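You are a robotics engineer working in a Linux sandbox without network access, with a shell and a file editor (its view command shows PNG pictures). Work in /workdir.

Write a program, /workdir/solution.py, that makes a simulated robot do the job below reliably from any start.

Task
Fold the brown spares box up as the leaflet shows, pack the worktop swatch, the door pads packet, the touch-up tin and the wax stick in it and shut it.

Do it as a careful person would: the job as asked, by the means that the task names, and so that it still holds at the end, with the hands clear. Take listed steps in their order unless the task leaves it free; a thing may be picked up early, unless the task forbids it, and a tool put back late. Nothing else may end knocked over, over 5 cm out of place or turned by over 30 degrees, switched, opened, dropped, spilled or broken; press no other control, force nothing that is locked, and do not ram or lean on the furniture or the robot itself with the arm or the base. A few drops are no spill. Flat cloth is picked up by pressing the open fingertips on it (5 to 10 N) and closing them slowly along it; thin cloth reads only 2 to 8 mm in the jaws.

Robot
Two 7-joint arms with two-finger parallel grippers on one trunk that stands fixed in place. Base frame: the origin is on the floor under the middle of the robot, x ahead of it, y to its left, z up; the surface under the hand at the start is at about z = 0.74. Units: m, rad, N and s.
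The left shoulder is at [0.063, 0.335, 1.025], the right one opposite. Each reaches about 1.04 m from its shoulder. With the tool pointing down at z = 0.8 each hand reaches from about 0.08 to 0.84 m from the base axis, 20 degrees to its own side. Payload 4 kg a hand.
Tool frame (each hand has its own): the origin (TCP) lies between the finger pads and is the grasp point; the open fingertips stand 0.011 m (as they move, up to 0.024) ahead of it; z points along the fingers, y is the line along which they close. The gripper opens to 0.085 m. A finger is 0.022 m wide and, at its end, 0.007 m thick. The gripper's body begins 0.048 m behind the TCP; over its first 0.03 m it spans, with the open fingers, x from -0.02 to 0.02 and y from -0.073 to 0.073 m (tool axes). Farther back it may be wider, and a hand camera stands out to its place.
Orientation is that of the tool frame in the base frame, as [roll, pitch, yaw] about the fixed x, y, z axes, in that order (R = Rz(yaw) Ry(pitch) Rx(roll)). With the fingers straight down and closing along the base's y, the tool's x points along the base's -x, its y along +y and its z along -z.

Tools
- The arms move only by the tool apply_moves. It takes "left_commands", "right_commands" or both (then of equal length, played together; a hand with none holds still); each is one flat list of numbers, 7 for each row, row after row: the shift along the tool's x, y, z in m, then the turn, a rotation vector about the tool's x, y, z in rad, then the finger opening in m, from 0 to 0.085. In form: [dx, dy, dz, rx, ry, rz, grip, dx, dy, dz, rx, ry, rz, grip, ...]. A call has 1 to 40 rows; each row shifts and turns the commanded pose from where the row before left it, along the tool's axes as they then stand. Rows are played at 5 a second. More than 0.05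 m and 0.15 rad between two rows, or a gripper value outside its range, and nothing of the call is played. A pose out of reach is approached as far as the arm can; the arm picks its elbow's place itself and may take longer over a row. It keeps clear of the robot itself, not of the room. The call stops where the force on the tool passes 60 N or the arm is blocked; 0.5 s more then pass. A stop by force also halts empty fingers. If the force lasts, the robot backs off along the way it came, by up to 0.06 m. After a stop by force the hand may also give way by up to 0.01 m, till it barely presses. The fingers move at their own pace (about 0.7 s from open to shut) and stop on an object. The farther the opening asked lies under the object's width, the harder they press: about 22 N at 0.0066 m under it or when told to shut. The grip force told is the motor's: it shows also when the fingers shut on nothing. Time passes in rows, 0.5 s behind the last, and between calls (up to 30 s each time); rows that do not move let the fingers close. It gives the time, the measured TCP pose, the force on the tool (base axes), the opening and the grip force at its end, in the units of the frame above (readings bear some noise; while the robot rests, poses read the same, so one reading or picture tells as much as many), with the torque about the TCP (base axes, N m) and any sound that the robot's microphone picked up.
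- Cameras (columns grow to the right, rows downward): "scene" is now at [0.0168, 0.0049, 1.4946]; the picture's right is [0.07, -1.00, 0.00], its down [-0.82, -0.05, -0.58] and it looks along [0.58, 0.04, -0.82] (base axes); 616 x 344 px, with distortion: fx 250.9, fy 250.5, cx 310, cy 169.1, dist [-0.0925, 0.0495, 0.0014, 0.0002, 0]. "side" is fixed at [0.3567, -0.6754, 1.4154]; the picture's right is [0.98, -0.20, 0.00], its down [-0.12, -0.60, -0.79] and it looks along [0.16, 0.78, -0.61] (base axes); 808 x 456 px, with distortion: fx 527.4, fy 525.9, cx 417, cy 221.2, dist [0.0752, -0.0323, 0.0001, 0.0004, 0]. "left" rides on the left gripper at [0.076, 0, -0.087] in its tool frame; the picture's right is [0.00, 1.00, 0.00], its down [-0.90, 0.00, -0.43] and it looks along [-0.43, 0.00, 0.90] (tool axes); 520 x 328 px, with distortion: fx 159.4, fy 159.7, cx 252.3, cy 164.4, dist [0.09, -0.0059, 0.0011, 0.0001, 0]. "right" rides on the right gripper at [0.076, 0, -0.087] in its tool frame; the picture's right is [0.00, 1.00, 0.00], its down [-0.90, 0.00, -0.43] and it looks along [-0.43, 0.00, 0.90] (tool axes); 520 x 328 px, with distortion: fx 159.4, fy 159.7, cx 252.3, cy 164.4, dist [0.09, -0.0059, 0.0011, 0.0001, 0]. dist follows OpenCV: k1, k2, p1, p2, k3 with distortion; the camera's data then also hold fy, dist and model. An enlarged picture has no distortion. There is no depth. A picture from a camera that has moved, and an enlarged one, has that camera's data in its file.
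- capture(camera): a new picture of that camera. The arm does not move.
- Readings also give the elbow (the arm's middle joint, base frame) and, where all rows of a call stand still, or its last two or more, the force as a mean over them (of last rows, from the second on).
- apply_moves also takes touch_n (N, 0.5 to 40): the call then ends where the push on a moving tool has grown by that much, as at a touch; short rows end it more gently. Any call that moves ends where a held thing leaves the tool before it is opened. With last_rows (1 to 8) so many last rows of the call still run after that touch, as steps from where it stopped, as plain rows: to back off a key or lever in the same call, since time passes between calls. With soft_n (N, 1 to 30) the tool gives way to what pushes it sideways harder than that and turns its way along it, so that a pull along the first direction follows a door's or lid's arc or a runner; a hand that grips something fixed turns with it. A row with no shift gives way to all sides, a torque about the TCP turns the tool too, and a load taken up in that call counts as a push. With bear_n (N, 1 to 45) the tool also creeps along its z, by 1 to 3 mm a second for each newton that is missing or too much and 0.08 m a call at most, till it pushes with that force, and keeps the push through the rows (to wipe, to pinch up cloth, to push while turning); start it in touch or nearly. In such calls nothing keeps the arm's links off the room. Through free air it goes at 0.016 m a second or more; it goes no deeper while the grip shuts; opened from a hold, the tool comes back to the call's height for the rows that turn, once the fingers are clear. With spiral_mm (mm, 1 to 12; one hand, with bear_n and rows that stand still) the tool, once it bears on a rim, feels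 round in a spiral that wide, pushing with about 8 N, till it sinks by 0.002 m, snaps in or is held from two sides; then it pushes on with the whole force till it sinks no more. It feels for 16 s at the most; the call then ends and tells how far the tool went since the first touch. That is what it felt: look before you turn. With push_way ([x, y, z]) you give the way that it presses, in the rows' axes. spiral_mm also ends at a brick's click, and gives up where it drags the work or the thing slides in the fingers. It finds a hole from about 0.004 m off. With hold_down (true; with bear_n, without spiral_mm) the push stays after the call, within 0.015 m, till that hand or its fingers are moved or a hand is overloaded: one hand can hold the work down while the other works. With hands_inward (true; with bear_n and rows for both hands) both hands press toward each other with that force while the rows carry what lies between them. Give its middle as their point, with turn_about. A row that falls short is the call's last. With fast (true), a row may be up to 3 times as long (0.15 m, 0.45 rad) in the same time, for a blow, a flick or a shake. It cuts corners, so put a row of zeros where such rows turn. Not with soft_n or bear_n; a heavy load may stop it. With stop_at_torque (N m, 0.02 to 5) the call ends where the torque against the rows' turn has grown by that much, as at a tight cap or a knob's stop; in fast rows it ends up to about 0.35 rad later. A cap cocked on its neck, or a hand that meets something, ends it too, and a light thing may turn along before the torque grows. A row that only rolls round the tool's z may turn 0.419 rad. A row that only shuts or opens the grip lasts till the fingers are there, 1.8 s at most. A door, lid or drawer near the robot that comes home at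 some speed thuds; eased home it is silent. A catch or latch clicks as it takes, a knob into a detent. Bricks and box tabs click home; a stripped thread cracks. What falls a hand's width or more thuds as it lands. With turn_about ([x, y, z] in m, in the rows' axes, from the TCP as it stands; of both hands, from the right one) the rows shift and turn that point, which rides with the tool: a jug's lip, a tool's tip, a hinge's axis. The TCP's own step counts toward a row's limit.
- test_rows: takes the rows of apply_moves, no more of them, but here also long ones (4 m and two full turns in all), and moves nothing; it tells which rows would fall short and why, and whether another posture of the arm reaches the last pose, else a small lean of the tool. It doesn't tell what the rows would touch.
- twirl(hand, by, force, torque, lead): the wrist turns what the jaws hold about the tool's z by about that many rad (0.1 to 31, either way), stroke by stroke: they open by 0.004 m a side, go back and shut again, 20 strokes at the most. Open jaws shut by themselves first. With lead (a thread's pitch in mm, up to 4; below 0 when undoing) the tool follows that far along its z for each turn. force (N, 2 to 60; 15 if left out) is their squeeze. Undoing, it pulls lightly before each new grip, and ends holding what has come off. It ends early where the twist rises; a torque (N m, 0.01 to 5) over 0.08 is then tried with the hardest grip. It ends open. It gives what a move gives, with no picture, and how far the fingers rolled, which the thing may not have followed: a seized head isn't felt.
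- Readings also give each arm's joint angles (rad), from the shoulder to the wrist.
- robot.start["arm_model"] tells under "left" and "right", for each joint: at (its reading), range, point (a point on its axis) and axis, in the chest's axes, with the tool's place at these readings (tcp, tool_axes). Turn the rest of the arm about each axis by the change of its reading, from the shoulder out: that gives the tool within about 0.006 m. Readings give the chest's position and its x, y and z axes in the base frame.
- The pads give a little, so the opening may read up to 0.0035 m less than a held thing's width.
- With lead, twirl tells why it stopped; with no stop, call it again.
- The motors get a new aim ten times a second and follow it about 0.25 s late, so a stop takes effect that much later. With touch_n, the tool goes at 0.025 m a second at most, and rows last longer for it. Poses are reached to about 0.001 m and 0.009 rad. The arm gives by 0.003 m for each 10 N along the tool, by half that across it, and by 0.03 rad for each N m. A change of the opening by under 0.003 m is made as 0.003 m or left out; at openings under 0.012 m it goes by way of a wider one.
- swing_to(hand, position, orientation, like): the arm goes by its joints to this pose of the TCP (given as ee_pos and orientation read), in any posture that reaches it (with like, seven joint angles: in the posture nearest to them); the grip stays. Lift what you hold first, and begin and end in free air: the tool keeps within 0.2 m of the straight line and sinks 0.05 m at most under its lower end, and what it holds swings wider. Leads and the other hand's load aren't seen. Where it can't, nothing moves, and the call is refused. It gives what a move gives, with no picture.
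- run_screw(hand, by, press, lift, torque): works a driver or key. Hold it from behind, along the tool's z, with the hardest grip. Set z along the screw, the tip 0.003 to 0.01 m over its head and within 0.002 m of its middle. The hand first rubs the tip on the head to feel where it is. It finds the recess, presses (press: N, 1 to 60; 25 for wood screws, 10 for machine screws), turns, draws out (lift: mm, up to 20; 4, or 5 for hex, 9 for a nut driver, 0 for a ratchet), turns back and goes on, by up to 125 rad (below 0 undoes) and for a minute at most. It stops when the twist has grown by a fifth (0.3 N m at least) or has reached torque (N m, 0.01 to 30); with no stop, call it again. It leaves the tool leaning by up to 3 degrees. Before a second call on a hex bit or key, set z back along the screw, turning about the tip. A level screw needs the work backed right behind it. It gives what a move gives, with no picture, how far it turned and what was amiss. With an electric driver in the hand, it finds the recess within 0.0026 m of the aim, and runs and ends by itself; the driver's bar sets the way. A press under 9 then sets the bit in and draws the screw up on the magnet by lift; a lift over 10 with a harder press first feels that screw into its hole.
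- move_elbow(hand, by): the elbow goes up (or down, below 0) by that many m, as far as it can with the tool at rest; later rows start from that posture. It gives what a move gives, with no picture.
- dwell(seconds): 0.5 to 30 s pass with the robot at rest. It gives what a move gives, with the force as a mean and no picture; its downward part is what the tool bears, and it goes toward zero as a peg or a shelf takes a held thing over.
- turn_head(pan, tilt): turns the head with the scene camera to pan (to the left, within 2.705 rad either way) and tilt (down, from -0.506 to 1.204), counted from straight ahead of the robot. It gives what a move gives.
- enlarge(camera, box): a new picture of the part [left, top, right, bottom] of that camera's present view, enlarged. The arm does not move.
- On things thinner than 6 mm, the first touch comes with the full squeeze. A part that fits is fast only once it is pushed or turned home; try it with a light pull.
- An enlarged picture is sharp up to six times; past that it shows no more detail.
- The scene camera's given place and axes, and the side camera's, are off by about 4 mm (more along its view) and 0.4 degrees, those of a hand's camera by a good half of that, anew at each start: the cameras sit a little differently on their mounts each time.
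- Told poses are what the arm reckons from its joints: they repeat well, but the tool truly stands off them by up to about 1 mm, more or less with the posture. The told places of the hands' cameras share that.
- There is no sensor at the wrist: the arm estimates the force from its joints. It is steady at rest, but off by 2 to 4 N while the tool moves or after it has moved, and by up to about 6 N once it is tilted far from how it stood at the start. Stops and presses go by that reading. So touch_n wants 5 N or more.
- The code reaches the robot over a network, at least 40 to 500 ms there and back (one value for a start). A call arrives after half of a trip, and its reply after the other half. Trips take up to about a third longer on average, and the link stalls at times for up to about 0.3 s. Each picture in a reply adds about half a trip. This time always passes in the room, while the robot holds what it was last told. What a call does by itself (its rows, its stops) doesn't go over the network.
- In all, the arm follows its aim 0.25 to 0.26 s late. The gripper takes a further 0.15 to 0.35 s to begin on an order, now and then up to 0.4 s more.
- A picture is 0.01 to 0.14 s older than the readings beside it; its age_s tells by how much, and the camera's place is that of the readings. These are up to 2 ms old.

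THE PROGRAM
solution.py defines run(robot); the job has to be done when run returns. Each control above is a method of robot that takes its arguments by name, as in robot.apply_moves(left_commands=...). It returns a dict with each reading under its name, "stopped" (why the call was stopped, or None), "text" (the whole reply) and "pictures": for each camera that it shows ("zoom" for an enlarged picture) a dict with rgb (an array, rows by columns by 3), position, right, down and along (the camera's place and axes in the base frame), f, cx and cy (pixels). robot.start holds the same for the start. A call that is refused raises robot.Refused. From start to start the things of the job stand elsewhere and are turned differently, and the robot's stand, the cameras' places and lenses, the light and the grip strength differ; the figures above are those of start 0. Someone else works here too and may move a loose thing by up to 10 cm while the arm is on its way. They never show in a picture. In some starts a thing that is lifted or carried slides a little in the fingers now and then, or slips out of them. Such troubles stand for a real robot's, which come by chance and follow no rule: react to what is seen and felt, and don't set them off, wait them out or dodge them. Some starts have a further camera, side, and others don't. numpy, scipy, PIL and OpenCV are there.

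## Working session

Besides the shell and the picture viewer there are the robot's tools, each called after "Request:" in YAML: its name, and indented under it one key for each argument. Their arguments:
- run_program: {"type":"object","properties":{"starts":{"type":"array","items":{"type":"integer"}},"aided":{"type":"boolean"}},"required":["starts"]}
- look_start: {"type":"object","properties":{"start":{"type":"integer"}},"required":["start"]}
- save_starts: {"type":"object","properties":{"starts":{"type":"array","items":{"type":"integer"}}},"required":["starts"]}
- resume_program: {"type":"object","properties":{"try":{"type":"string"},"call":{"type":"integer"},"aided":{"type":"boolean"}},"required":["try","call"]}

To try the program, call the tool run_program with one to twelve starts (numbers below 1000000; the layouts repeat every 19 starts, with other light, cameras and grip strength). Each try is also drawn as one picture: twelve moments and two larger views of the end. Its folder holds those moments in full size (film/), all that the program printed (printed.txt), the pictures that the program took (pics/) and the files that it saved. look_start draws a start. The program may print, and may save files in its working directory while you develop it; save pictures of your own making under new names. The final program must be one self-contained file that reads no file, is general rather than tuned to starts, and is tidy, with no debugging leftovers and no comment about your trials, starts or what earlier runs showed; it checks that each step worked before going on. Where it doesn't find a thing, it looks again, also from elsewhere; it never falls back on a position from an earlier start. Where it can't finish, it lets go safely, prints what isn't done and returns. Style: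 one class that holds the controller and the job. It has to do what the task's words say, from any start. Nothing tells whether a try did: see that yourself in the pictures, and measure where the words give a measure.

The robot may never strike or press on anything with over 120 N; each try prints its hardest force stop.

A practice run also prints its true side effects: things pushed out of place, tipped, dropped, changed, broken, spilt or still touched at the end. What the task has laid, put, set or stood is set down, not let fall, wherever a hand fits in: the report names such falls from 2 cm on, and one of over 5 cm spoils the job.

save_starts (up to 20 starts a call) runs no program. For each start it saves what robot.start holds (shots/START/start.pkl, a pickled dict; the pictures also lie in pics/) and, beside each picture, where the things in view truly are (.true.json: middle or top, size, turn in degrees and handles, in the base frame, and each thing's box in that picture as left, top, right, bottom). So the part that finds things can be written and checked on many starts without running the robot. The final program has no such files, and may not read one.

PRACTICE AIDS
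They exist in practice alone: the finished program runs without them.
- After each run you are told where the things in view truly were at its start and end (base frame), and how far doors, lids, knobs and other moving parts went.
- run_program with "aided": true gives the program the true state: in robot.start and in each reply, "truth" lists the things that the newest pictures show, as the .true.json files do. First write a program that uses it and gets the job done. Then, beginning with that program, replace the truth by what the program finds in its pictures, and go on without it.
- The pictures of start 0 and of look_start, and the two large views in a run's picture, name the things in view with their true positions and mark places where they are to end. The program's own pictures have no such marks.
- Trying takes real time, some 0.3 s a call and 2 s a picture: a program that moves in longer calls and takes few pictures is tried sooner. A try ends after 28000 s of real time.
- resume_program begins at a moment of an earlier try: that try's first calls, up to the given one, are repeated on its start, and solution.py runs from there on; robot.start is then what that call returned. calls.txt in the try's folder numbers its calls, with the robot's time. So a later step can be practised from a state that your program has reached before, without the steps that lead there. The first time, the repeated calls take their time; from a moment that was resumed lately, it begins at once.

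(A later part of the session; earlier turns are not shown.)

```bash
cd /workdir; ls dev runs | head -100
```

```text
dev:
e1.py
e10.py
e11.py
e12.py
e13.py
e14.py
e2.py
e3.py
e4.py
e5.py
e6.py
e7.py
e8.py
e9.py
fitk.py
lib.py
mont.py
st.py
st_old.py
util.py

runs:
002_start0
003_start0
004_start0
005_start0
006_start0
007_start14
008_start14
009_start14
010_start14
011_start14
012_start14
013_start0
014_start14
015_start14
016_start14
017_start14
018_start14
019_start14
020_start14
021_start14
022_start14
023_start14
024_start14
025_start14
026_start14
027_start14
028_start14
029_start14
030_start14
031_start14
032_start14
033_start14
034_start14
035_start14
036_start14
037_start14
038_start14
039_start14
040_start14
```

```bash
cd /workdir; cat dev/lib.py; echo ------; cat dev/st.py; echo -----; cat dev/e11.py
```

```text
import numpy as np, cv2, time, re
from scipy.spatial.transform import Rotation as Rot
np.set_printoptions(precision=4,suppress=True,linewidth=200)
def Rz(a): return Rot.from_euler('z',a,degrees=True).as_matrix()
def Rx(a): return Rot.from_euler('x',a,degrees=True).as_matrix()
def Ry(a): return Rot.from_euler('y',a,degrees=True).as_matrix()
DOWN=np.diag([-1.,1,-1])
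def AZ(a): return Rz(a-180)@DOWN
def tiplen(w): return 11+(np.sqrt(57.15**2-(w/2-5)**2)-43.1)*13/13.85
def cs(a): return np.cos(np.radians(a))
def sn(a): return np.sin(np.radians(a))
def ORI(o):
    o=tuple(o)+(0,0) if np.ndim(o) else (o,0,0)
    return Rot.from_rotvec(np.radians([-o[2],o[1],0])).as_matrix()@AZ(o[0])
def UNORI(R,near):
    up=-R[:,2]; a=np.degrees(np.arccos(np.clip(up[2],-1,1))); d=up[:2]/max(1e-9,np.linalg.norm(up[:2]))*a
    x=Rot.from_rotvec(np.radians([-d[1],d[0],0])).as_matrix().T@R[:,0]
    az=np.degrees(np.arctan2(x[1],x[0]))
    return np.array([near+(az-near+180)%360-180,d[0],d[1]])
def tip(p,o,w=0,dx=0,dy=0,f=None):
    return (np.array(p,float)-ORI(o)@np.array([dx,dy,tiplen(w)]),o,w,f)
class C:
    """poses are in the (maybe mirrored) box frame, mm"""
    def __init__(s,robot):
        s.clicks=0; s.r=robot; s.last=robot.start; s.cmd={}; s.grip={}; s.T={}; s.cams={}; s.az={}
        for h in ('left','right'):
            s.cmd[h]=s.meas(h); s.grip[h]=min(0.085,max(0,s.last[h+'_width']))
            d=np.array(s.last[h+'_ee_pos'])-s.last[h+'_elbow']; q7=np.degrees(s.last[h+'_joint angles'][6])
            s.az[h]=UNORI(s.cmd[h][1],np.degrees(np.arctan2(d[1],d[0]))+(q7 if h=='right' else -q7))[0]
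        s.truth(robot.start)
    def truth(s,r):
        t=r.get('truth') or []
        for x in t: s.T[x['name'].replace('brown spares box ','')]=x
        return t
    def meas(s,h):
        return np.array(s.last[h+'_ee_pos']),Rot.from_euler('xyz',s.last[h+'_orientation']).as_matrix()
    def box(s,c=None,yaw=None):
        if c is None:
            b=s.T['brown spares box']; c=b['centre']; yaw=b['yaw']
        s.mir=cs(yaw)<0; s.M=np.diag([1.,-1 if s.mir else 1,1]); s.yaw=yaw
        s.c=np.array([c[0],c[1],0.74]); s.B=Rz(yaw+180*s.mir)@s.M
        s.H={'L':'right','F':'left'} if s.mir else {'L':'left','F':'right'}
    def P(s,x,y,z): return s.c+s.B@np.array([x,y,z])/1000
    def inb(s,p): return (s.B.T@(np.array(p)-s.c)*1000).round(2)
    def pos(s,k): return s.inb(s.meas(s.H[k])[0])
    def cpos(s,k): return s.inb(s.cmd[s.H[k]][0])
    def cori(s,k): return UNORI(s.B.T@s.cmd[s.H[k]][1]@s.M,s.az[s.H[k]]*(-1 if s.mir else 1))
    def force(s,k): return s.B.T@np.array(s.last[s.H[k]+'_ft_force'])
    def go(s,L=None,F=None,step=40,turn=7.5,**kw):
        W={k:([w] if isinstance(w,tuple) else w) for k,w in (('L',L),('F',F)) if w is not None}
        n=max(len(w) for w in W.values())
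        P={k:[] for k in W}; cur={k:(s.cpos(k),s.cori(k),s.grip[s.H[k]]*1000) for k in W}
        for i in range(n):
            m=1; tg={}
            for k,w in W.items():
                p,o,g,*f=w[min(i,len(w)-1)]
                if f and f[0] is not None: p=p+s.give(k,p)@f[0]
                if o is not None and not np.ndim(o): o=(o,0,0)
                tg[k]=tuple(c if v is None else np.array(v,float) for c,v in zip(cur[k],(p,o,g)))
                d=tg[k][1]-cur[k][1]
                m=max(m,int(np.ceil(np.linalg.norm(tg[k][0]-cur[k][0])/step)),int(np.ceil((abs(d[0])+np.hypot(d[1],d[2]))/turn)))
            for k in W:
                for j in range(1,m+1):
                    P[k].append((cur[k][0]+(tg[k][0]-cur[k][0])*j/m,cur[k][1]+(tg[k][1]-cur[k][1])*j/m,tg[k][2]))
                cur[k]=tg[k]
        N=len(next(iter(P.values())))
        a=0
        while a<N:
            args={}
            for k in W:
                h=s.H[k]; p,R=s.cmd[h]; rows=[]
                for q,o,g in P[k][a:a+40]:
                    q=s.P(*q); Q=s.B@ORI(o)@s.M
                    rows+=list(R.T@(q-p))+list(Rot.from_matrix(R.T@Q).as_rotvec())+[g/1000]; p,R=q,Q
                args[h+'_commands']=[float(x) for x in rows]; s.cmd[h]=(p,R); s.grip[h]=g/1000; s.az[h]=o[0]*(-1 if s.mir else 1)
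            r=s.last=s.r.apply_moves(**args,**kw)
            extra=[l for l in r['text'].split('\n') if not l.startswith(('time_s','left_','right_','chest','head','left joints','right joints'))]
            if extra and 'held thing' not in r['text']: print('   !',' | '.join(extra)[:300].split('; the commanded')[0])
            s.clicks+=r['text'].count('click')
            if 'out of reach' in r['text']: raise RuntimeError('reach')
            if r['stopped']:
                idle={k:[(s.cpos(k),s.cori(k),None)] for k in 'LF' if k not in W}
                for k in 'LF': s.cmd[s.H[k]]=s.meas(s.H[k])
                if 'held thing' in r['stopped']:
                    a+=max(1,int(re.search(r'row (\d+)',r['text']).group(1))-1); 
                    rest={k:[(q,o,g) for q,o,g in P[k][min(a,N-1):]] for k in W}
                    return s.go(**rest,**idle,step=step,turn=turn,**kw)
                if idle: s.go(**idle,step=5)
                break
            a+=40
        return r
    def give(s,k,p):
        d=s.B.T@((s.P(*p)-(0.063,0.335 if s.H[k]=='left' else -0.335,0))*(1,1,0)); z=np.array([0,0,1.])
        return np.diag([.72,.72,1.2*np.linalg.norm(d)])+0.45*(np.outer(d,z)+np.outer(z,d))
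    def bear(s,k,n,tol=2.5):
        for i in range(3):
            d=n-s.force(k)[2]
            if abs(d)<tol: break
            s.go(**{k:[(s.cpos(k),None,None,(0,0,-d))]*2},step=4)
    def settle(s,ks='LF'):
        W={k:(s.cpos(k),s.cori(k),None) for k in ks}
        for k in ks: s.cmd[s.H[k]]=s.meas(s.H[k])
        s.go(**W)
    def show(s,tag='',ks='LF'):
        o='%s t=%.0f'%(tag,s.last['time_s']); f=lambda v:' '.join('%.1f'%x for x in v)
        for k in ks:
            o+=' |%s %s e[%s] F[%s] w%.0f'%(k,f(s.pos(k)),f(s.pos(k)-s.cpos(k)),f(s.force(k)),s.last[s.H[k]+'_width']*1000)
        print(o)
    def look(s,tag='',cam='side',at=(0,110,30),half=0.3):
        if cam in 'LF': r=s.r.enlarge(camera=s.H[cam],box=[102,100,402,290])
        else:
            if cam not in s.cams: s.cams[cam]=s.r.start.get('pictures',{}).get(cam) or s.r.capture(camera=cam)['pictures'][cam]
            p=s.cams[cam]
            d=s.P(*at)-p['position']; z=d@p['along']
            u=p['cx']+p['f']*(d@p['right'])/z; v=p['cy']+p['f']*(d@p['down'])/z; w=p['f']*half/z; hh=w*0.56
            H,Wd=p['rgb'].shape[:2]
            r=s.r.enlarge(camera=cam,box=[int(max(0,u-w)),int(max(0,v-hh)),int(min(Wd,u+w)),int(min(H,v+hh))])
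        t=s.truth(r)
        b=[x for x in t if x['name']=='brown spares box']
        def nm(n):
            n=n[17:].replace('lid flap','FLAP').replace('lid wing','wing').replace('back wall','BACK').replace('front wall','FRONT').replace('wall top','TOP').replace('inner wall','INNER').replace('front ear','fe').replace('back ear','be')
            a,c=('far','nr') if s.mir else ('nr','far')
            return n.replace('left ',a+'_').replace('right ',c+'_')
        for x in t:
            if 'now' in x: s.T[nm(x['name'])]=x
        print('  LOOK',tag,'%s %s t%s'%(s.inb(b[0]['centre']),round((b[0]['yaw']-s.yaw+180)%360-180)*(-1 if s.mir else 1),b[0].get('tilt')) if b else '',' '.join(sorted('%s=%.0f'%(nm(x['name']),x['now']) for x in t if 'now' in x and abs(x['now'])>0.6)))
        return r
    def relocate(s,tag='',**k):
        r=s.look(tag,**k); t=r['truth']
        b=[x for x in t if x['name']=='brown spares box'][0]
        ax=[np.arctan2(x['axis'][1],x['axis'][0])+(np.pi if 'front' in x['name'] else 0) for x in t if x['name'][17:] in ('back wall','front wall')]
        yaw=np.degrees(ax[0]) if ax else b['yaw']
        s.box(b['centre'],b['yaw']+np.clip((yaw-b['yaw']+180)%360-180,-.5,.5))
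------
AZS={'L':90,'F':-90}; SG={'L':1,'F':-1}
def hold(s,k,x,y,w=50,n=30,lean=20,push=(0,0)):
    o=(AZS[k],0,SG[k]*lean); z=3+11*sn(lean)
    s.go(**{k:[tip((x,y,100),o,w),tip((x,y,z+5),o,w)]}); s.settle(k)
    s.go(**{k:[tip((x,y,z),o,w),tip((x,y,z),o,w,f=(0,0,-12)),tip((x,y,z),o,w,f=(*push,-n))]},step=5); s.show('hold',k)
    s.held=(k,tip((x,y,z),o,w))
def up(s,k,z=110):
    p,o,w,_=s.held[1]; s.go(**{k:[(p,o,w),(p+(0,0,8),o,w)]},step=8); s.go(**{k:((p[0],p[1],z),None,None)})
def bite(s,k,wp,E,u,n=15):
    """push the fingertips on a flat edge with n newtons; gives where the edge is, from E"""
    s.go(**{k:[wp(E+14,100),wp(E+14,8)]}); s.settle(k)
    x=E; s.go(**{k:[wp(E+10,1),wp(E,1),wp(E,1,3,0),wp(E,0,4,-3),wp(x,0,n,-1)]},step=2.5)
    for i in range(2):
        d=(s.pos(k)-wp(x,0)[0])[:2]@u
        if d>-1.5: break
        x+=max(-5,d-1); s.go(**{k:[wp(x,0,n,-1)]},step=2.5)
    s.show('bite'); return x+(s.pos(k)-wp(x,0)[0])[:2]@u-E
def crease(s,k,hinge,u,L,over,shift=(0,0)):
    u=np.array(u,float); hinge=np.array(hinge,float); az=-2*AZS[k] if u[0] else AZS[k]
    def wp(x,z,n=0,v=0,lean=0): return tip((*(hinge+u*x),z),(az,*(u*lean)),0,f=(*(-n*u),v))
    def at(a,f=4,lap=9):
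        d=np.array([cs(a),sn(a)]); n=np.array([sn(a),-cs(a)])
        if a<=85: return wp(L*cs(a)+1.5*sn(a)+11,max(0,1.5+L*sn(a)-1.5*cs(a)-lap),min(12,f/max(sn(a),0.1)))
        lean=np.clip((a-90)*0.45,0,20)
        p=(L-lap-5*np.clip((a-90)/45,0,1))*d+(1.5+11*abs(sn(a+lean)))*n
        f*=1+np.clip((a-130)/30,0,1)
        return wp(p[0],p[1]+1.5,f*sn(a),f*cs(a),lean)
    def edge(a,n): return wp(L*cs(a)+11,L*sn(a),n*cs(a),min(3,a/4)-n*sn(a)*0.5)
    E=L+11
    du=bite(s,k,wp,E,u); hinge=hinge+u*du
    s.go(**{k:[edge(a,14) for a in (4,8,12,16,20,24,28,32)]},step=5); s.show('broke du=%.1f'%du); s.look()
    s.go(**{k:[edge(22,8),edge(12,0),wp(E+12,8)]},step=3); s.look('rel')
    hinge=hinge+shift
    s.go(**{k:[wp(E+12,6)]},step=15)
    s.go(**{k:[at(10,0),at(10)]+[at(a) for a in np.linspace(16,over,32)]},step=5); s.show('over')
    s.r.dwell(seconds=3); s.look('held')
    s.go(**{k:[at(a,0) for a in np.arange(over,min(70,over-55),-10)]+[wp(70 if over<100 else 45,45),wp(70 if over<100 else 45,100)]},step=10)
    s.relocate('rel')
def sides(s):
    for sx in (1,-1):
        hold(s,'L',-20*sx,45,push=(3*sx,0)); crease(s,'F',(sx*91.6,-10),(sx,0),55,152,(0,-35)); up(s,'L')
def wings(s):
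    s.go(L=tip((0,300,120),90,0),F=tip((0,100,120),(-90,0,-20),50)); s.go(L=tip((0,300,120),-180,0))
    hold(s,'F',0,164)
    for sx in (1,-1): crease(s,'L',(sx*87,218),(sx,0),48,163,(0,40))
    s.go(L=tip((-60,340,120),-180,0)); s.go(L=tip((-60,340,120),90,0))
    crease(s,'L',(0,304.7),(0,1),47.3,88); up(s,'F')
def ears(s,sx,k,over=158):
    """k folds its own end's ear on side sx while the other hand grips that side"""
    h='F' if k=='L' else 'L'; sy=1 if k=='L' else -1
    A=84; ho=(-90*sy,sx*(90-A),-sy*15); o=(90*sy,sx*(90-A),sy*10)
    def onside(u,y,r):
        return (sx*(91.6+r*cs(A)-u*sn(A)),y,1.5+r*sn(A)+u*cs(A))
    def at(a,r=27,d=42):
        return tip(onside(d*sn(a)-14.5*cs(a),sy*(83.3+d*cs(a)+14.5*sn(a)),r),o,0)
    s.go(**{h:[tip(onside(0,-sy*62,85),ho,45),tip(onside(0,-sy*50,28),ho,45)],k:[at(-35,85),at(-35)]},step=25)
    s.go(**{h:[tip(onside(0,-sy*50,28),ho,0)]*4}); None
    s.go(**{k:[at(a) for a in np.arange(-20,over+1,(over+20)/16)]},step=10); None
    s.go(**{k:[at(a) for a in np.arange(over-15,50,-15)]+[at(55,85)]},step=15)
    s.go(**{h:[(None,None,40)]*3+[tip(onside(0,-sy*62,85),ho,45)]},step=20); s.relocate('rel')
def strip(phi,a,r,out=1.5):
    d=lambda t:np.array([-cs(t),sn(t)])
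    return np.array([-86.6,1.5])+55*d(phi)+6.7*d(phi+np.clip(a-12,a/2,90))+r*d(phi+a)+out*d(phi+a-90)
def front(s):
    s.go(L=tip((0,60,120),(90,0,15),70),F=tip((0,-200,120),-90,0))
    hold(s,'L',0,40,70,30,15)
    fy=np.sign(ORI(0)[1,1])
    def fin(p,w=0,lean=0,off=0,f=None): return tip((0,p[0],p[1]),(0,0,-lean),w,0,fy*(w/2+off),f)   # inner finger
    du=bite(s,'F',lambda x,z,n=0,v=0:tip((0,-x,z),-90,0,f=(0,n,v)),212.5,(0,-1),14)
    def nar(p,az=-90,f=None): return tip((0,p[0]-11-du,max(0,p[1])),az,0,f=f)
    def edge(t,f,lap=0.3,k=1): return nar(strip(k*t,2*t,53.2)-(0,lap),f=(0,f*cs(k*t),-f*sn(k*t)))
    s.go(F=[edge(t,f,k=0.1) for t,f in ((2,13),(4,13),(6,13),(9,12),(12,11),(15,10),(18,9),(21,9))],step=5); s.show('20 du=%.1f'%du); s.look(cam='F')
    s.go(F=[edge(t,f,k=0.1) for t,f in ((17,7),(13,6),(9,3))]+[nar((-211,12))],step=4); s.look('rel',cam='F')
    s.go(F=[nar((-211,1)),nar((-203,0)),edge(3,12,9)],step=4)
    s.go(F=[edge(t,9,9) for t in (5,7,9,12,15,18)]+[edge(t,6,9) for t in (21,24)],step=5); s.show('24'); s.look(cam='F')
    s.go(F=[nar(strip(p,a,44),f=(0,3,0)) for p,a in ((32,48),(40,48),(48,48),(56,50),(64,52))],step=5); s.show('64'); s.look(cam='F')
    s.go(F=[nar(strip(64,52,44),0,f=(0,3,0))],step=5); s.show('twist'); s.look(cam='F')
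    def face(phi,a,w=0,lean=0):
        return fin(strip(phi,a,43),w,lean,6.5,(0,4*sn(phi+a),4*cs(phi+a)))
    s.go(F=[face(72,54),face(80,57),face(87,60),face(91,65)],step=5); s.show('65'); s.look(cam='F')
    s.go(F=[face(91,71),face(91,77),face(90,84,0,-6)],step=5); s.show('84'); s.look(cam='F')
    s.go(F=[face(90,84,4*i,-6) for i in range(1,16)],step=5); s.show('open'); s.look(cam='F')
    def both(a,r,lam,gap):
        c=strip(90,a,r)-(0,3)
        return fin(c,(c[0]+88.1+gap)/cs(lam),lam)
    s.go(F=[both(88,39,4,12),both(94,40,12,7),both(102,41,18,2),both(112,42,18,0)],step=5); s.show('112'); s.look(cam='F')
    s.go(F=[both(120,42,16,0),both(128,42,13,0),both(135,42,10,0)],step=5); s.show('135'); s.look(cam='F')
    s.go(F=[both(143,43,8,0),both(150,44,5,0),both(158,46,2,0),tip((0,-77,7),0,24)],step=5); s.show('165'); s.look(cam='F')
    latch(s)
def latch(s):
    o=(0,-46,0)
    s.go(F=[tip((25,-80,23),o,24)],step=8,turn=6); s.show('lean'); s.look(cam='F')
    s.go(F=[tip((25,-82,20),o,14)]*3+[tip((25,-83,17),o,14,f=(0,0,-18))],step=4); s.bear('F',22); s.show('loose'); s.look(cam='F')
    s.go(F=[(None,None,0)]*5); s.show('shut'); s.look(cam='F')
    s.go(F=[(None,None,14)]*4); s.show('loose'); s.look(cam='F')
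    s.bear('F',42); s.show('push'); s.look(cam='F')
    s.go(F=[tip((25,-83.3,20),o,14)],step=6)
    s.go(F=[tip((25,-83.3,22),o,60)]*3+[tip((25,-83.3,90),o,60),tip((0,-100,110),-90,0)],step=15); s.look(cam='F'); up(s,'L'); s.relocate()
def lidpt(b,l,r,out=1.5):
    d=lambda t:np.array([cs(t),sn(t)])
    return np.array([86.6,1.5])+55.1*d(b)+r*d(b+l)+out*d(b+l-90)
def under(rho,th,lean,f=1):
    """upper corner of L's fingertips at this radius and angle about the back crease"""
    return tip((0,86.6+rho*cs(th)+11*cs(lean),1.5+rho*sn(th)-11*sn(lean)),(90,0,lean),0,f=(0,-f*sn(th),f*cs(th)))
def lid_up(s,top=75):
    hold(s,'F',0,-10,lean=25)
    def flap(b,lean,w=0,t=0):
        root=np.array([86.6+218.1*cs(b),1.5+218.1*sn(b)]); p=root+14*np.array([sn(lean),cs(lean)])
        return tip((0,*p),(0,0,lean),w,f=(0,t*cs(b)-1.2*sn(b)*(t>0),t*sn(b)+1.2*cs(b)*(t>0)))
    s.go(L=[tip((0,350,90),(0,0,25),40),tip((0,345,70),(0,0,30),40),flap(0,30,40)],step=25); s.settle('L')
    s.go(L=[flap(0,30,0)]*5); s.show('pinch'); s.look()
    for bs in ((3,7,12,18,24,30),(38,45,52,60),(68,top)):
        s.go(L=[flap(b,30-b*0.8,0,3) for b in bs],step=12); s.show('b%d'%bs[-1]); s.look()
    s.r.dwell(seconds=3)
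    s.go(L=[flap(b,30-b*0.8,0) for b in np.linspace(top,32,6)],step=15); s.show('down'); s.look()
    p=flap(32,4,45); s.go(L=[p]*4+[(p[0]+(0,5,70),p[1],45)],step=15); s.look('rel')
    s.go(L=tip((0,370,250),(90,0,20),0)); s.look('rel'); up(s,'F')
def shut(s):
    o=(-90,0,-20)
    s.go(F=[tip((0,-85.3,110),o,0),tip((0,-85.3,65),o,0)]); s.settle('F')
    s.go(F=[tip((0,-85.3,59),o,0),tip((0,-85.3,59),o,0,f=(0,0,-22))],step=5); s.show('F'); 
    s.go(L=[under(270,35,40),under(250,22,45),under(190,24,52)],step=20)
    s.go(L=[under(175,35,55),under(160,45,55),under(150,55,55)],step=12); s.show('55')
    s.go(L=[under(115,62,55),under(95,70,50),under(95,80,40),under(95,90,30)],step=10); s.show('90'); s.look()
    def on(l,r,lean=20,f=3):
        k=11 if l+lean<90 else -11*min(1,(l+lean-90)/10)
        return tip((0,86.6-r*sn(l)+1.5*cs(l)+k*cs(lean),56.6+r*cs(l)+1.5*sn(l)-k*sn(lean)),(90,0,lean),0,f=(0,-f*cs(l),-f*sn(l)))
    s.go(L=[on(l,r,a) for l,r,a in ((5,42,28),(15,48,24),(25,54,20),(35,60,16),(45,66,12),(55,72,10))],step=8); s.show('l55'); s.look()
    s.go(L=[on(l,r,10) for l,r in ((62,76),(68,78))],step=4); s.show('l68'); s.look(cam='F')
    s.go(L=[on(l,r,10) for l,r in ((72,78),(75,78))],step=4); s.show('l75'); s.look(cam='F')
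    s.go(L=[on(l,r,10) for l,r in ((78,78),(79.9,78))],step=4); s.show('l80'); s.look(cam='F')
    s.go(F=[tip((0,-87,61),o,0),tip((0,-130,110),o,0),tip((0,-200,130),o,0)],step=20); s.look()
    def top(y,z,f): return tip((0,y,z+11*sn(10)),(90,0,10),0,f=(0,0,-f))
    s.go(L=[top(20,64,4),top(20,58.1,6)],step=4); s.show('l90'); s.look()
    s.go(L=[top(20,58.1,15)],step=4); s.show('l90'); s.look()
    s.go(L=[top(20,58.1,25)],step=4); s.show('l90'); s.look()
    s.go(L=[top(20,58.1,0),top(20,65,0),top(25,90,0),top(60,160,0)],step=6); s.show('rel'); s.look()
    s.r.dwell(seconds=10); s.look()
-----
def run(robot):
    s=C(robot); s.box()
    s.go(L=(None,90,50),F=(None,180,0))
    s.go(L=tip((0,60,130),(90,0,20),50),F=tip((100,-130,130),(180,0,0),0))
    sides(s)
    s.go(F=tip((-100,-150,130),180,0)); s.go(F=(None,-90,0))
    s.go(L=tip((-100,100,130),(90,0,15),45),F=tip((100,-130,130),(-90,0,0),0))
    for sx,k in ((-1,'F'),(-1,'L'),(1,'L'),(1,'F')): ears(s,sx,k)
    front(s)
    wings(s)
    lid_up(s)
```

View /workdir/start0/pics/000_side.png

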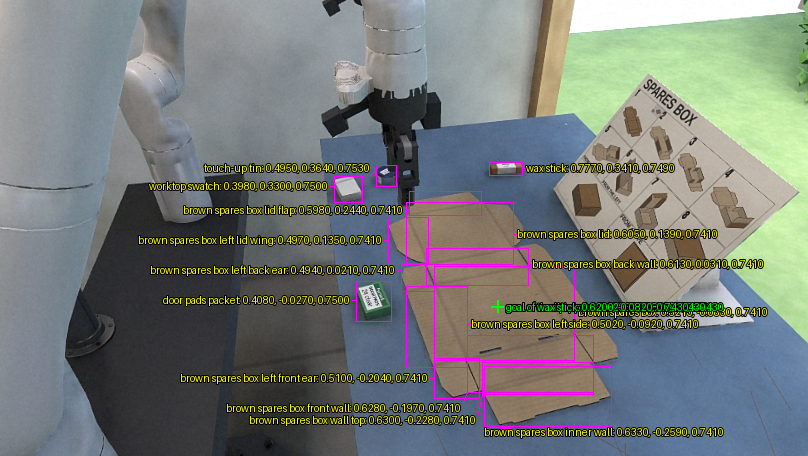

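```bash
cd /workdir; cat runs/040_start14/printed.txt | grep -v "stops so far" | tail -60 | cut -c1-260; ls runs/040_start14 runs/040_start14/pics | head -40
```

```text
  LOOK  [-0.16  4.    1.  ] -1 t0 FRONT=78 INNER=6 TOP=19 far_be=82 far_fe=87 far_side=81 nr_be=80 nr_fe=87 nr_side=82
65 t=194 |L -1.6 47.0 18.9 e[4.2 -1.4 16.4] F[-2.2 3.6 30.4] w75 |F 0.3 -48.9 102.6 e[0.9 -1.6 1.3] F[-0.8 -2.5 2.5] w0
  LOOK  [-0.16  4.    1.  ] -1 t0 FRONT=93 INNER=13 TOP=46 far_be=82 far_fe=107 far_side=81 nr_be=80 nr_fe=110 nr_side=82
84 t=196 |L -1.7 47.0 18.9 e[4.1 -1.4 16.4] F[-2.1 3.7 30.2] w75 |F 0.2 -41.4 91.7 e[0.9 0.3 4.9] F[-0.8 -3.3 8.1] w0
  LOOK  [-0.16  4.    1.  ] -1 t0 FRONT=93 INNER=24 TOP=53 far_be=82 far_fe=106 far_side=81 nr_be=80 nr_fe=110 nr_side=82
open t=199 |L -1.6 47.0 18.9 e[4.2 -1.4 16.4] F[-1.9 3.5 30.3] w75 |F 0.1 -69.7 87.9 e[0.8 2.4 3.1] F[1.1 1.6 4.6] w62
  LOOK  [-0.16  4.    1.  ] -1 t0 FRONT=92 INNER=22 TOP=56 far_be=82 far_fe=106 far_side=82 nr_be=80 nr_fe=105 nr_side=82
112 t=202 |L -1.7 47.0 18.9 e[4.1 -1.4 16.4] F[-1.7 3.4 30.0] w75 |F 0.3 -66.1 62.2 e[0.3 4.5 11.0] F[-3.3 2.4 18.9] w54
  LOOK  [-0.16  4.    1.  ] -1 t0 FRONT=91 INNER=81 TOP=25 far_be=82 far_fe=99 far_side=83 nr_be=80 nr_fe=98 nr_side=82
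135 t=204 |L -1.6 46.9 18.9 e[4.2 -1.5 16.4] F[-2.0 3.5 30.2] w75 |F 0.9 -69.2 50.4 e[0.9 3.3 6.9] F[-1.7 1.2 13.5] w45
  LOOK  [-0.16  4.    1.  ] -1 t0 FRONT=89 INNER=99 TOP=42 far_be=82 far_fe=89 far_side=85 nr_be=80 nr_fe=89 nr_side=85
165 t=206 |L -1.7 46.9 18.9 e[4.1 -1.5 16.4] F[-2.0 3.2 30.0] w75 |F 1.2 -67.8 40.0 e[1.2 9.2 9.2] F[0.2 8.6 13.6] w42
  LOOK  [-0.16  4.    1.  ] -1 t0 FRONT=89 INNER=110 TOP=51 far_be=82 far_fe=90 far_side=86 nr_be=80 nr_fe=90 nr_side=86
lean t=211 |L -0.5 45.3 18.9 e[5.3 -3.0 16.4] F[-1.1 2.2 32.7] w75 |F 6.9 -79.6 40.1 e[-1.0 0.4 0.6] F[-0.5 3.8 2.6] w24
  LOOK  [0.92 2.04 1.  ] -1 t0 FRONT=90 INNER=116 TOP=50 far_be=82 far_fe=90 far_side=88 nr_be=80 nr_fe=90 nr_side=88
loose t=214 |L -0.6 45.3 18.9 e[5.2 -3.0 16.4] F[-0.9 1.9 32.4] w75 |F 4.1 -80.8 33.8 e[-1.0 3.6 7.5] F[-2.7 7.0 22.6] w15
  LOOK  [0.92 2.04 1.  ] -1 t0 FRONT=90 INNER=115 TOP=60 far_be=82 far_fe=90 far_side=88 nr_be=80 nr_fe=90 nr_side=88
shut t=216 |L -0.6 45.2 18.9 e[5.2 -3.1 16.4] F[-0.9 1.8 32.4] w75 |F 4.2 -81.8 33.9 e[-1.0 2.6 7.6] F[-1.8 6.4 22.8] w9
  LOOK  [0.92 2.04 1.  ] -1 t0 FRONT=90 INNER=118 TOP=62 far_be=82 far_fe=90 far_side=88 nr_be=80 nr_fe=90 nr_side=88
loose t=218 |L -0.5 45.2 18.8 e[5.3 -3.1 16.4] F[-0.8 2.1 32.8] w75 |F 3.6 -81.5 34.8 e[-1.6 2.9 8.5] F[1.5 3.0 3.1] w15
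  LOOK  [0.92 2.04 1.  ] -1 t0 FRONT=90 INNER=117 TOP=58 far_be=82 far_fe=90 far_side=88 nr_be=80 nr_fe=90 nr_side=88
push t=226 |L -1.5 44.9 19.4 e[4.3 -3.5 16.9] F[-0.7 0.6 33.9] w75 |F 4.2 -81.8 30.4 e[5.8 4.0 16.7] F[6.9 1.4 41.8] w16
  LOOK  [ 2.04 -0.92  1.  ] -1 t0 FRONT=89 INNER=100 TOP=72 far_be=82 far_fe=90 far_side=88 nr_be=80 nr_fe=90 nr_side=88
  LOOK  [ 3.04 -0.88  1.  ] -1 t0 FRONT=52 INNER=69 TOP=40 far_be=82 far_fe=84 far_side=85 nr_be=80 nr_fe=84 nr_side=85
  LOOK  [ 3.04 -0.88  2.  ] -1 t0 FRONT=52 INNER=69 TOP=40 far_be=82 far_fe=84 far_side=85 nr_be=80 nr_fe=84 nr_side=85
hold t=256 |F -1.7 156.7 25.2 e[3.7 6.3 21.4] F[-0.4 0.9 31.1] w52
bite t=264 |L 141.0 220.1 24.8 e[9.6 2.1 5.4] F[15.1 0.9 1.5] w0 |F -3.2 156.5 25.1 e[2.2 6.1 21.3] F[-2.8 0.1 32.1] w52
broke du=-5.0 t=266 |L 133.1 220.5 49.9 e[8.1 2.5 4.0] F[10.5 0.1 2.8] w0 |F -3.8 156.4 25.2 e[1.6 6.0 21.4] F[-3.4 -0.4 32.2] w52
  LOOK  [ 0.05 -1.    2.  ] 1 t0 far_be=82 far_side=85 far_wing=32 nr_be=80 nr_fe=84 nr_side=85
  LOOK rel [ 0.05 -1.    2.  ] 1 t0 far_be=82 far_side=85 far_wing=13 nr_be=80 nr_fe=84 nr_side=85
over t=279 |L 57.0 258.7 32.7 e[2.2 0.4 1.9] F[5.5 -0.1 8.0] w0 |F -3.7 156.3 25.2 e[1.7 5.9 21.4] F[-2.9 -0.0 31.8] w52
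  LOOK held [ 0.05 -1.    2.  ] 1 t0 far_be=82 far_side=85 far_wing=172 nr_be=80 nr_fe=84 nr_side=85
  LOOK rel [ 0.05 -1.    2.  ] 1 t0 far_be=82 far_side=85 far_wing=99 nr_be=80 nr_fe=84 nr_side=85
bite t=296 |L -134.6 221.0 24.6 e[-8.2 2.9 -1.0] F[-16.0 1.6 3.7] w0 |F 5.1 156.1 24.8 e[7.6 4.6 21.0] F[4.2 1.8 27.5] w53
broke du=-11.4 t=298 |L -125.6 221.1 49.6 e[-6.8 3.1 -1.1] F[-12.7 2.0 2.4] w0 |F 6.4 156.0 24.7 e[8.9 4.4 20.9] F[5.8 2.2 27.3] w54
  LOOK  [ 3.06 -1.91  2.  ] -2 t0 far_be=82 far_side=85 far_wing=99 nr_be=80 nr_fe=84 nr_side=85 nr_wing=32
  LOOK rel [ 3.06 -1.91  2.  ] -2 t0 far_be=82 far_side=85 far_wing=99 nr_be=80 nr_fe=84 nr_side=85 nr_wing=12
over t=311 |L -50.5 258.2 35.2 e[1.0 -0.2 2.4] F[-4.1 -0.3 5.5] w0 |F 6.3 156.0 24.6 e[8.8 4.4 20.8] F[5.3 2.1 27.8] w54
  LOOK held [ 3.06 -1.91  2.  ] -2 t0 far_be=82 far_side=85 far_wing=99 nr_be=80 nr_fe=84 nr_side=85 nr_wing=164
  LOOK rel [ 3.06 -1.91  2.  ] -2 t0 far_be=82 far_side=85 far_wing=99 nr_be=80 nr_fe=84 nr_side=85 nr_wing=94
bite t=337 |L -0.1 358.9 24.9 e[0.1 10.0 1.6] F[-1.1 16.0 2.5] w0 |F -3.7 154.9 24.5 e[7.9 1.8 20.7] F[3.0 -2.8 30.9] w54
broke du=-4.1 t=340 |L 0.1 351.3 51.0 e[0.2 8.1 2.4] F[-3.5 12.7 2.9] w0 |F -3.7 154.9 24.5 e[7.9 1.8 20.7] F[3.2 -3.1 30.6] w54
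  LOOK  [-0.79 -3.06  2.  ] 0 t0 FLAP=34 far_be=82 far_side=85 far_wing=99 nr_be=80 nr_fe=84 nr_side=85 nr_wing=94
  LOOK rel [-0.79 -3.06  2.  ] 0 t0 FLAP=14 far_be=82 far_side=85 far_wing=99 nr_be=80 nr_fe=84 nr_side=85 nr_wing=94
over t=352 |L 0.6 311.4 63.5 e[0.5 -0.1 0.0] F[-0.0 4.4 0.8] w0 |F -3.7 154.9 24.5 e[7.9 1.8 20.7] F[2.9 -2.9 30.7] w54
  LOOK held [-0.79 -3.06  2.  ] 0 t0 FLAP=94 far_be=82 far_side=85 far_wing=99 nr_be=80 nr_fe=84 nr_side=85 nr_wing=94
  LOOK rel [-0.79 -3.06  2.  ] 0 t0 FLAP=52 far_be=82 far_side=85 far_wing=99 nr_be=80 nr_fe=84 nr_side=85 nr_wing=94
hold t=368 |F -0.6 -18.4 25.3 e[4.8 4.5 16.9] F[1.0 2.6 28.6] w53
pinch t=375 |L 0.1 323.1 34.3 e[0.1 -0.6 -0.1] F[-0.1 -2.7 -0.1] w3 |F -0.6 -18.4 25.3 e[4.8 4.5 16.9] F[0.6 2.4 30.4] w53
  LOOK  [0. 0. 1.] 0 t0 FLAP=60 FRONT=52 INNER=69 TOP=40 far_be=82 far_fe=83 far_side=85 nr_fe=84 nr_side=85
b30 t=379 |L -0.1 279.4 148.3 e[-0.6 -1.4 -1.3] F[-1.7 -3.9 -4.1] w3 |F -0.7 -18.4 25.3 e[4.7 4.5 16.9] F[0.7 2.6 30.3] w53
  LOOK  [0. 0. 1.] 0 t0 FLAP=51 FRONT=52 INNER=69 TOP=40 far_be=82 far_fe=83 far_side=85 lid=10 nr_fe=84 nr_side=85
b60 t=382 |L 0.1 183.8 227.2 e[-0.6 -0.2 -1.1] F[0.2 -0.8 -5.8] w3 |F -0.8 -18.2 25.3 e[4.6 4.7 16.9] F[0.5 2.5 30.2] w53
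  LOOK  [0. 0. 1.] 0 t0 BACK=55 FLAP=45 FRONT=52 INNER=69 TOP=40 far_fe=82 far_side=84 lid=8 nr_fe=82 nr_side=82
b75 t=384 |L 0.2 124.4 245.8 e[-0.4 1.0 -1.2] F[0.9 0.5 -6.7] w3 |F -0.9 -18.1 25.3 e[4.4 4.8 16.9] F[0.1 2.5 30.5] w53
  LOOK  [-0.07  1.    1.  ] 0 t0 BACK=70 FLAP=42 FRONT=52 INNER=69 TOP=40 far_fe=82 far_side=82 lid=7 nr_fe=82 nr_side=81
down t=391 |L -1.2 274.6 156.1 e[-1.2 0.1 1.2] F[-2.8 -3.5 0.6] w3 |F -0.9 -18.1 25.3 e[4.4 4.8 16.9] F[0.5 2.6 30.4] w53
  LOOK  [0. 0. 1.] 0 t0 FLAP=53 FRONT=52 INNER=69 TOP=40 far_be=82 far_fe=82 far_side=82 nr_fe=82 nr_side=81
  LOOK rel [0. 0. 1.] 0 t0 FLAP=52 FRONT=52 INNER=69 TOP=40 far_be=82 far_fe=82 far_side=82 nr_be=80 nr_fe=82 nr_side=81
  LOOK rel [0. 0. 1.] 0 t0 BACK=28 FRONT=52 INNER=69 TOP=40 far_be=82 far_fe=82 far_side=82 nr_be=80 nr_fe=82 nr_side=81
runs/040_start14:
calls.txt
film
film.png
pics
printed.txt
solution.py

runs/040_start14/pics:
000_left.json
000_left.png
000_right.json
000_right.png
000_scene.json
000_scene.png
000_side.json
000_side.png
013_zoom.json
013_zoom.png
016_zoom.json
016_zoom.png
021_zoom.json
021_zoom.png
024_zoom.json
024_zoom.png
040_zoom.json
040_zoom.png
043_zoom.json
043_zoom.png
048_zoom.json
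048_zoom.png
051_zoom.json
051_zoom.png
067_zoom.json
067_zoom.png
074_zoom.json
074_zoom.png
082_zoom.json
082_zoom.png
089_zoom.json
```

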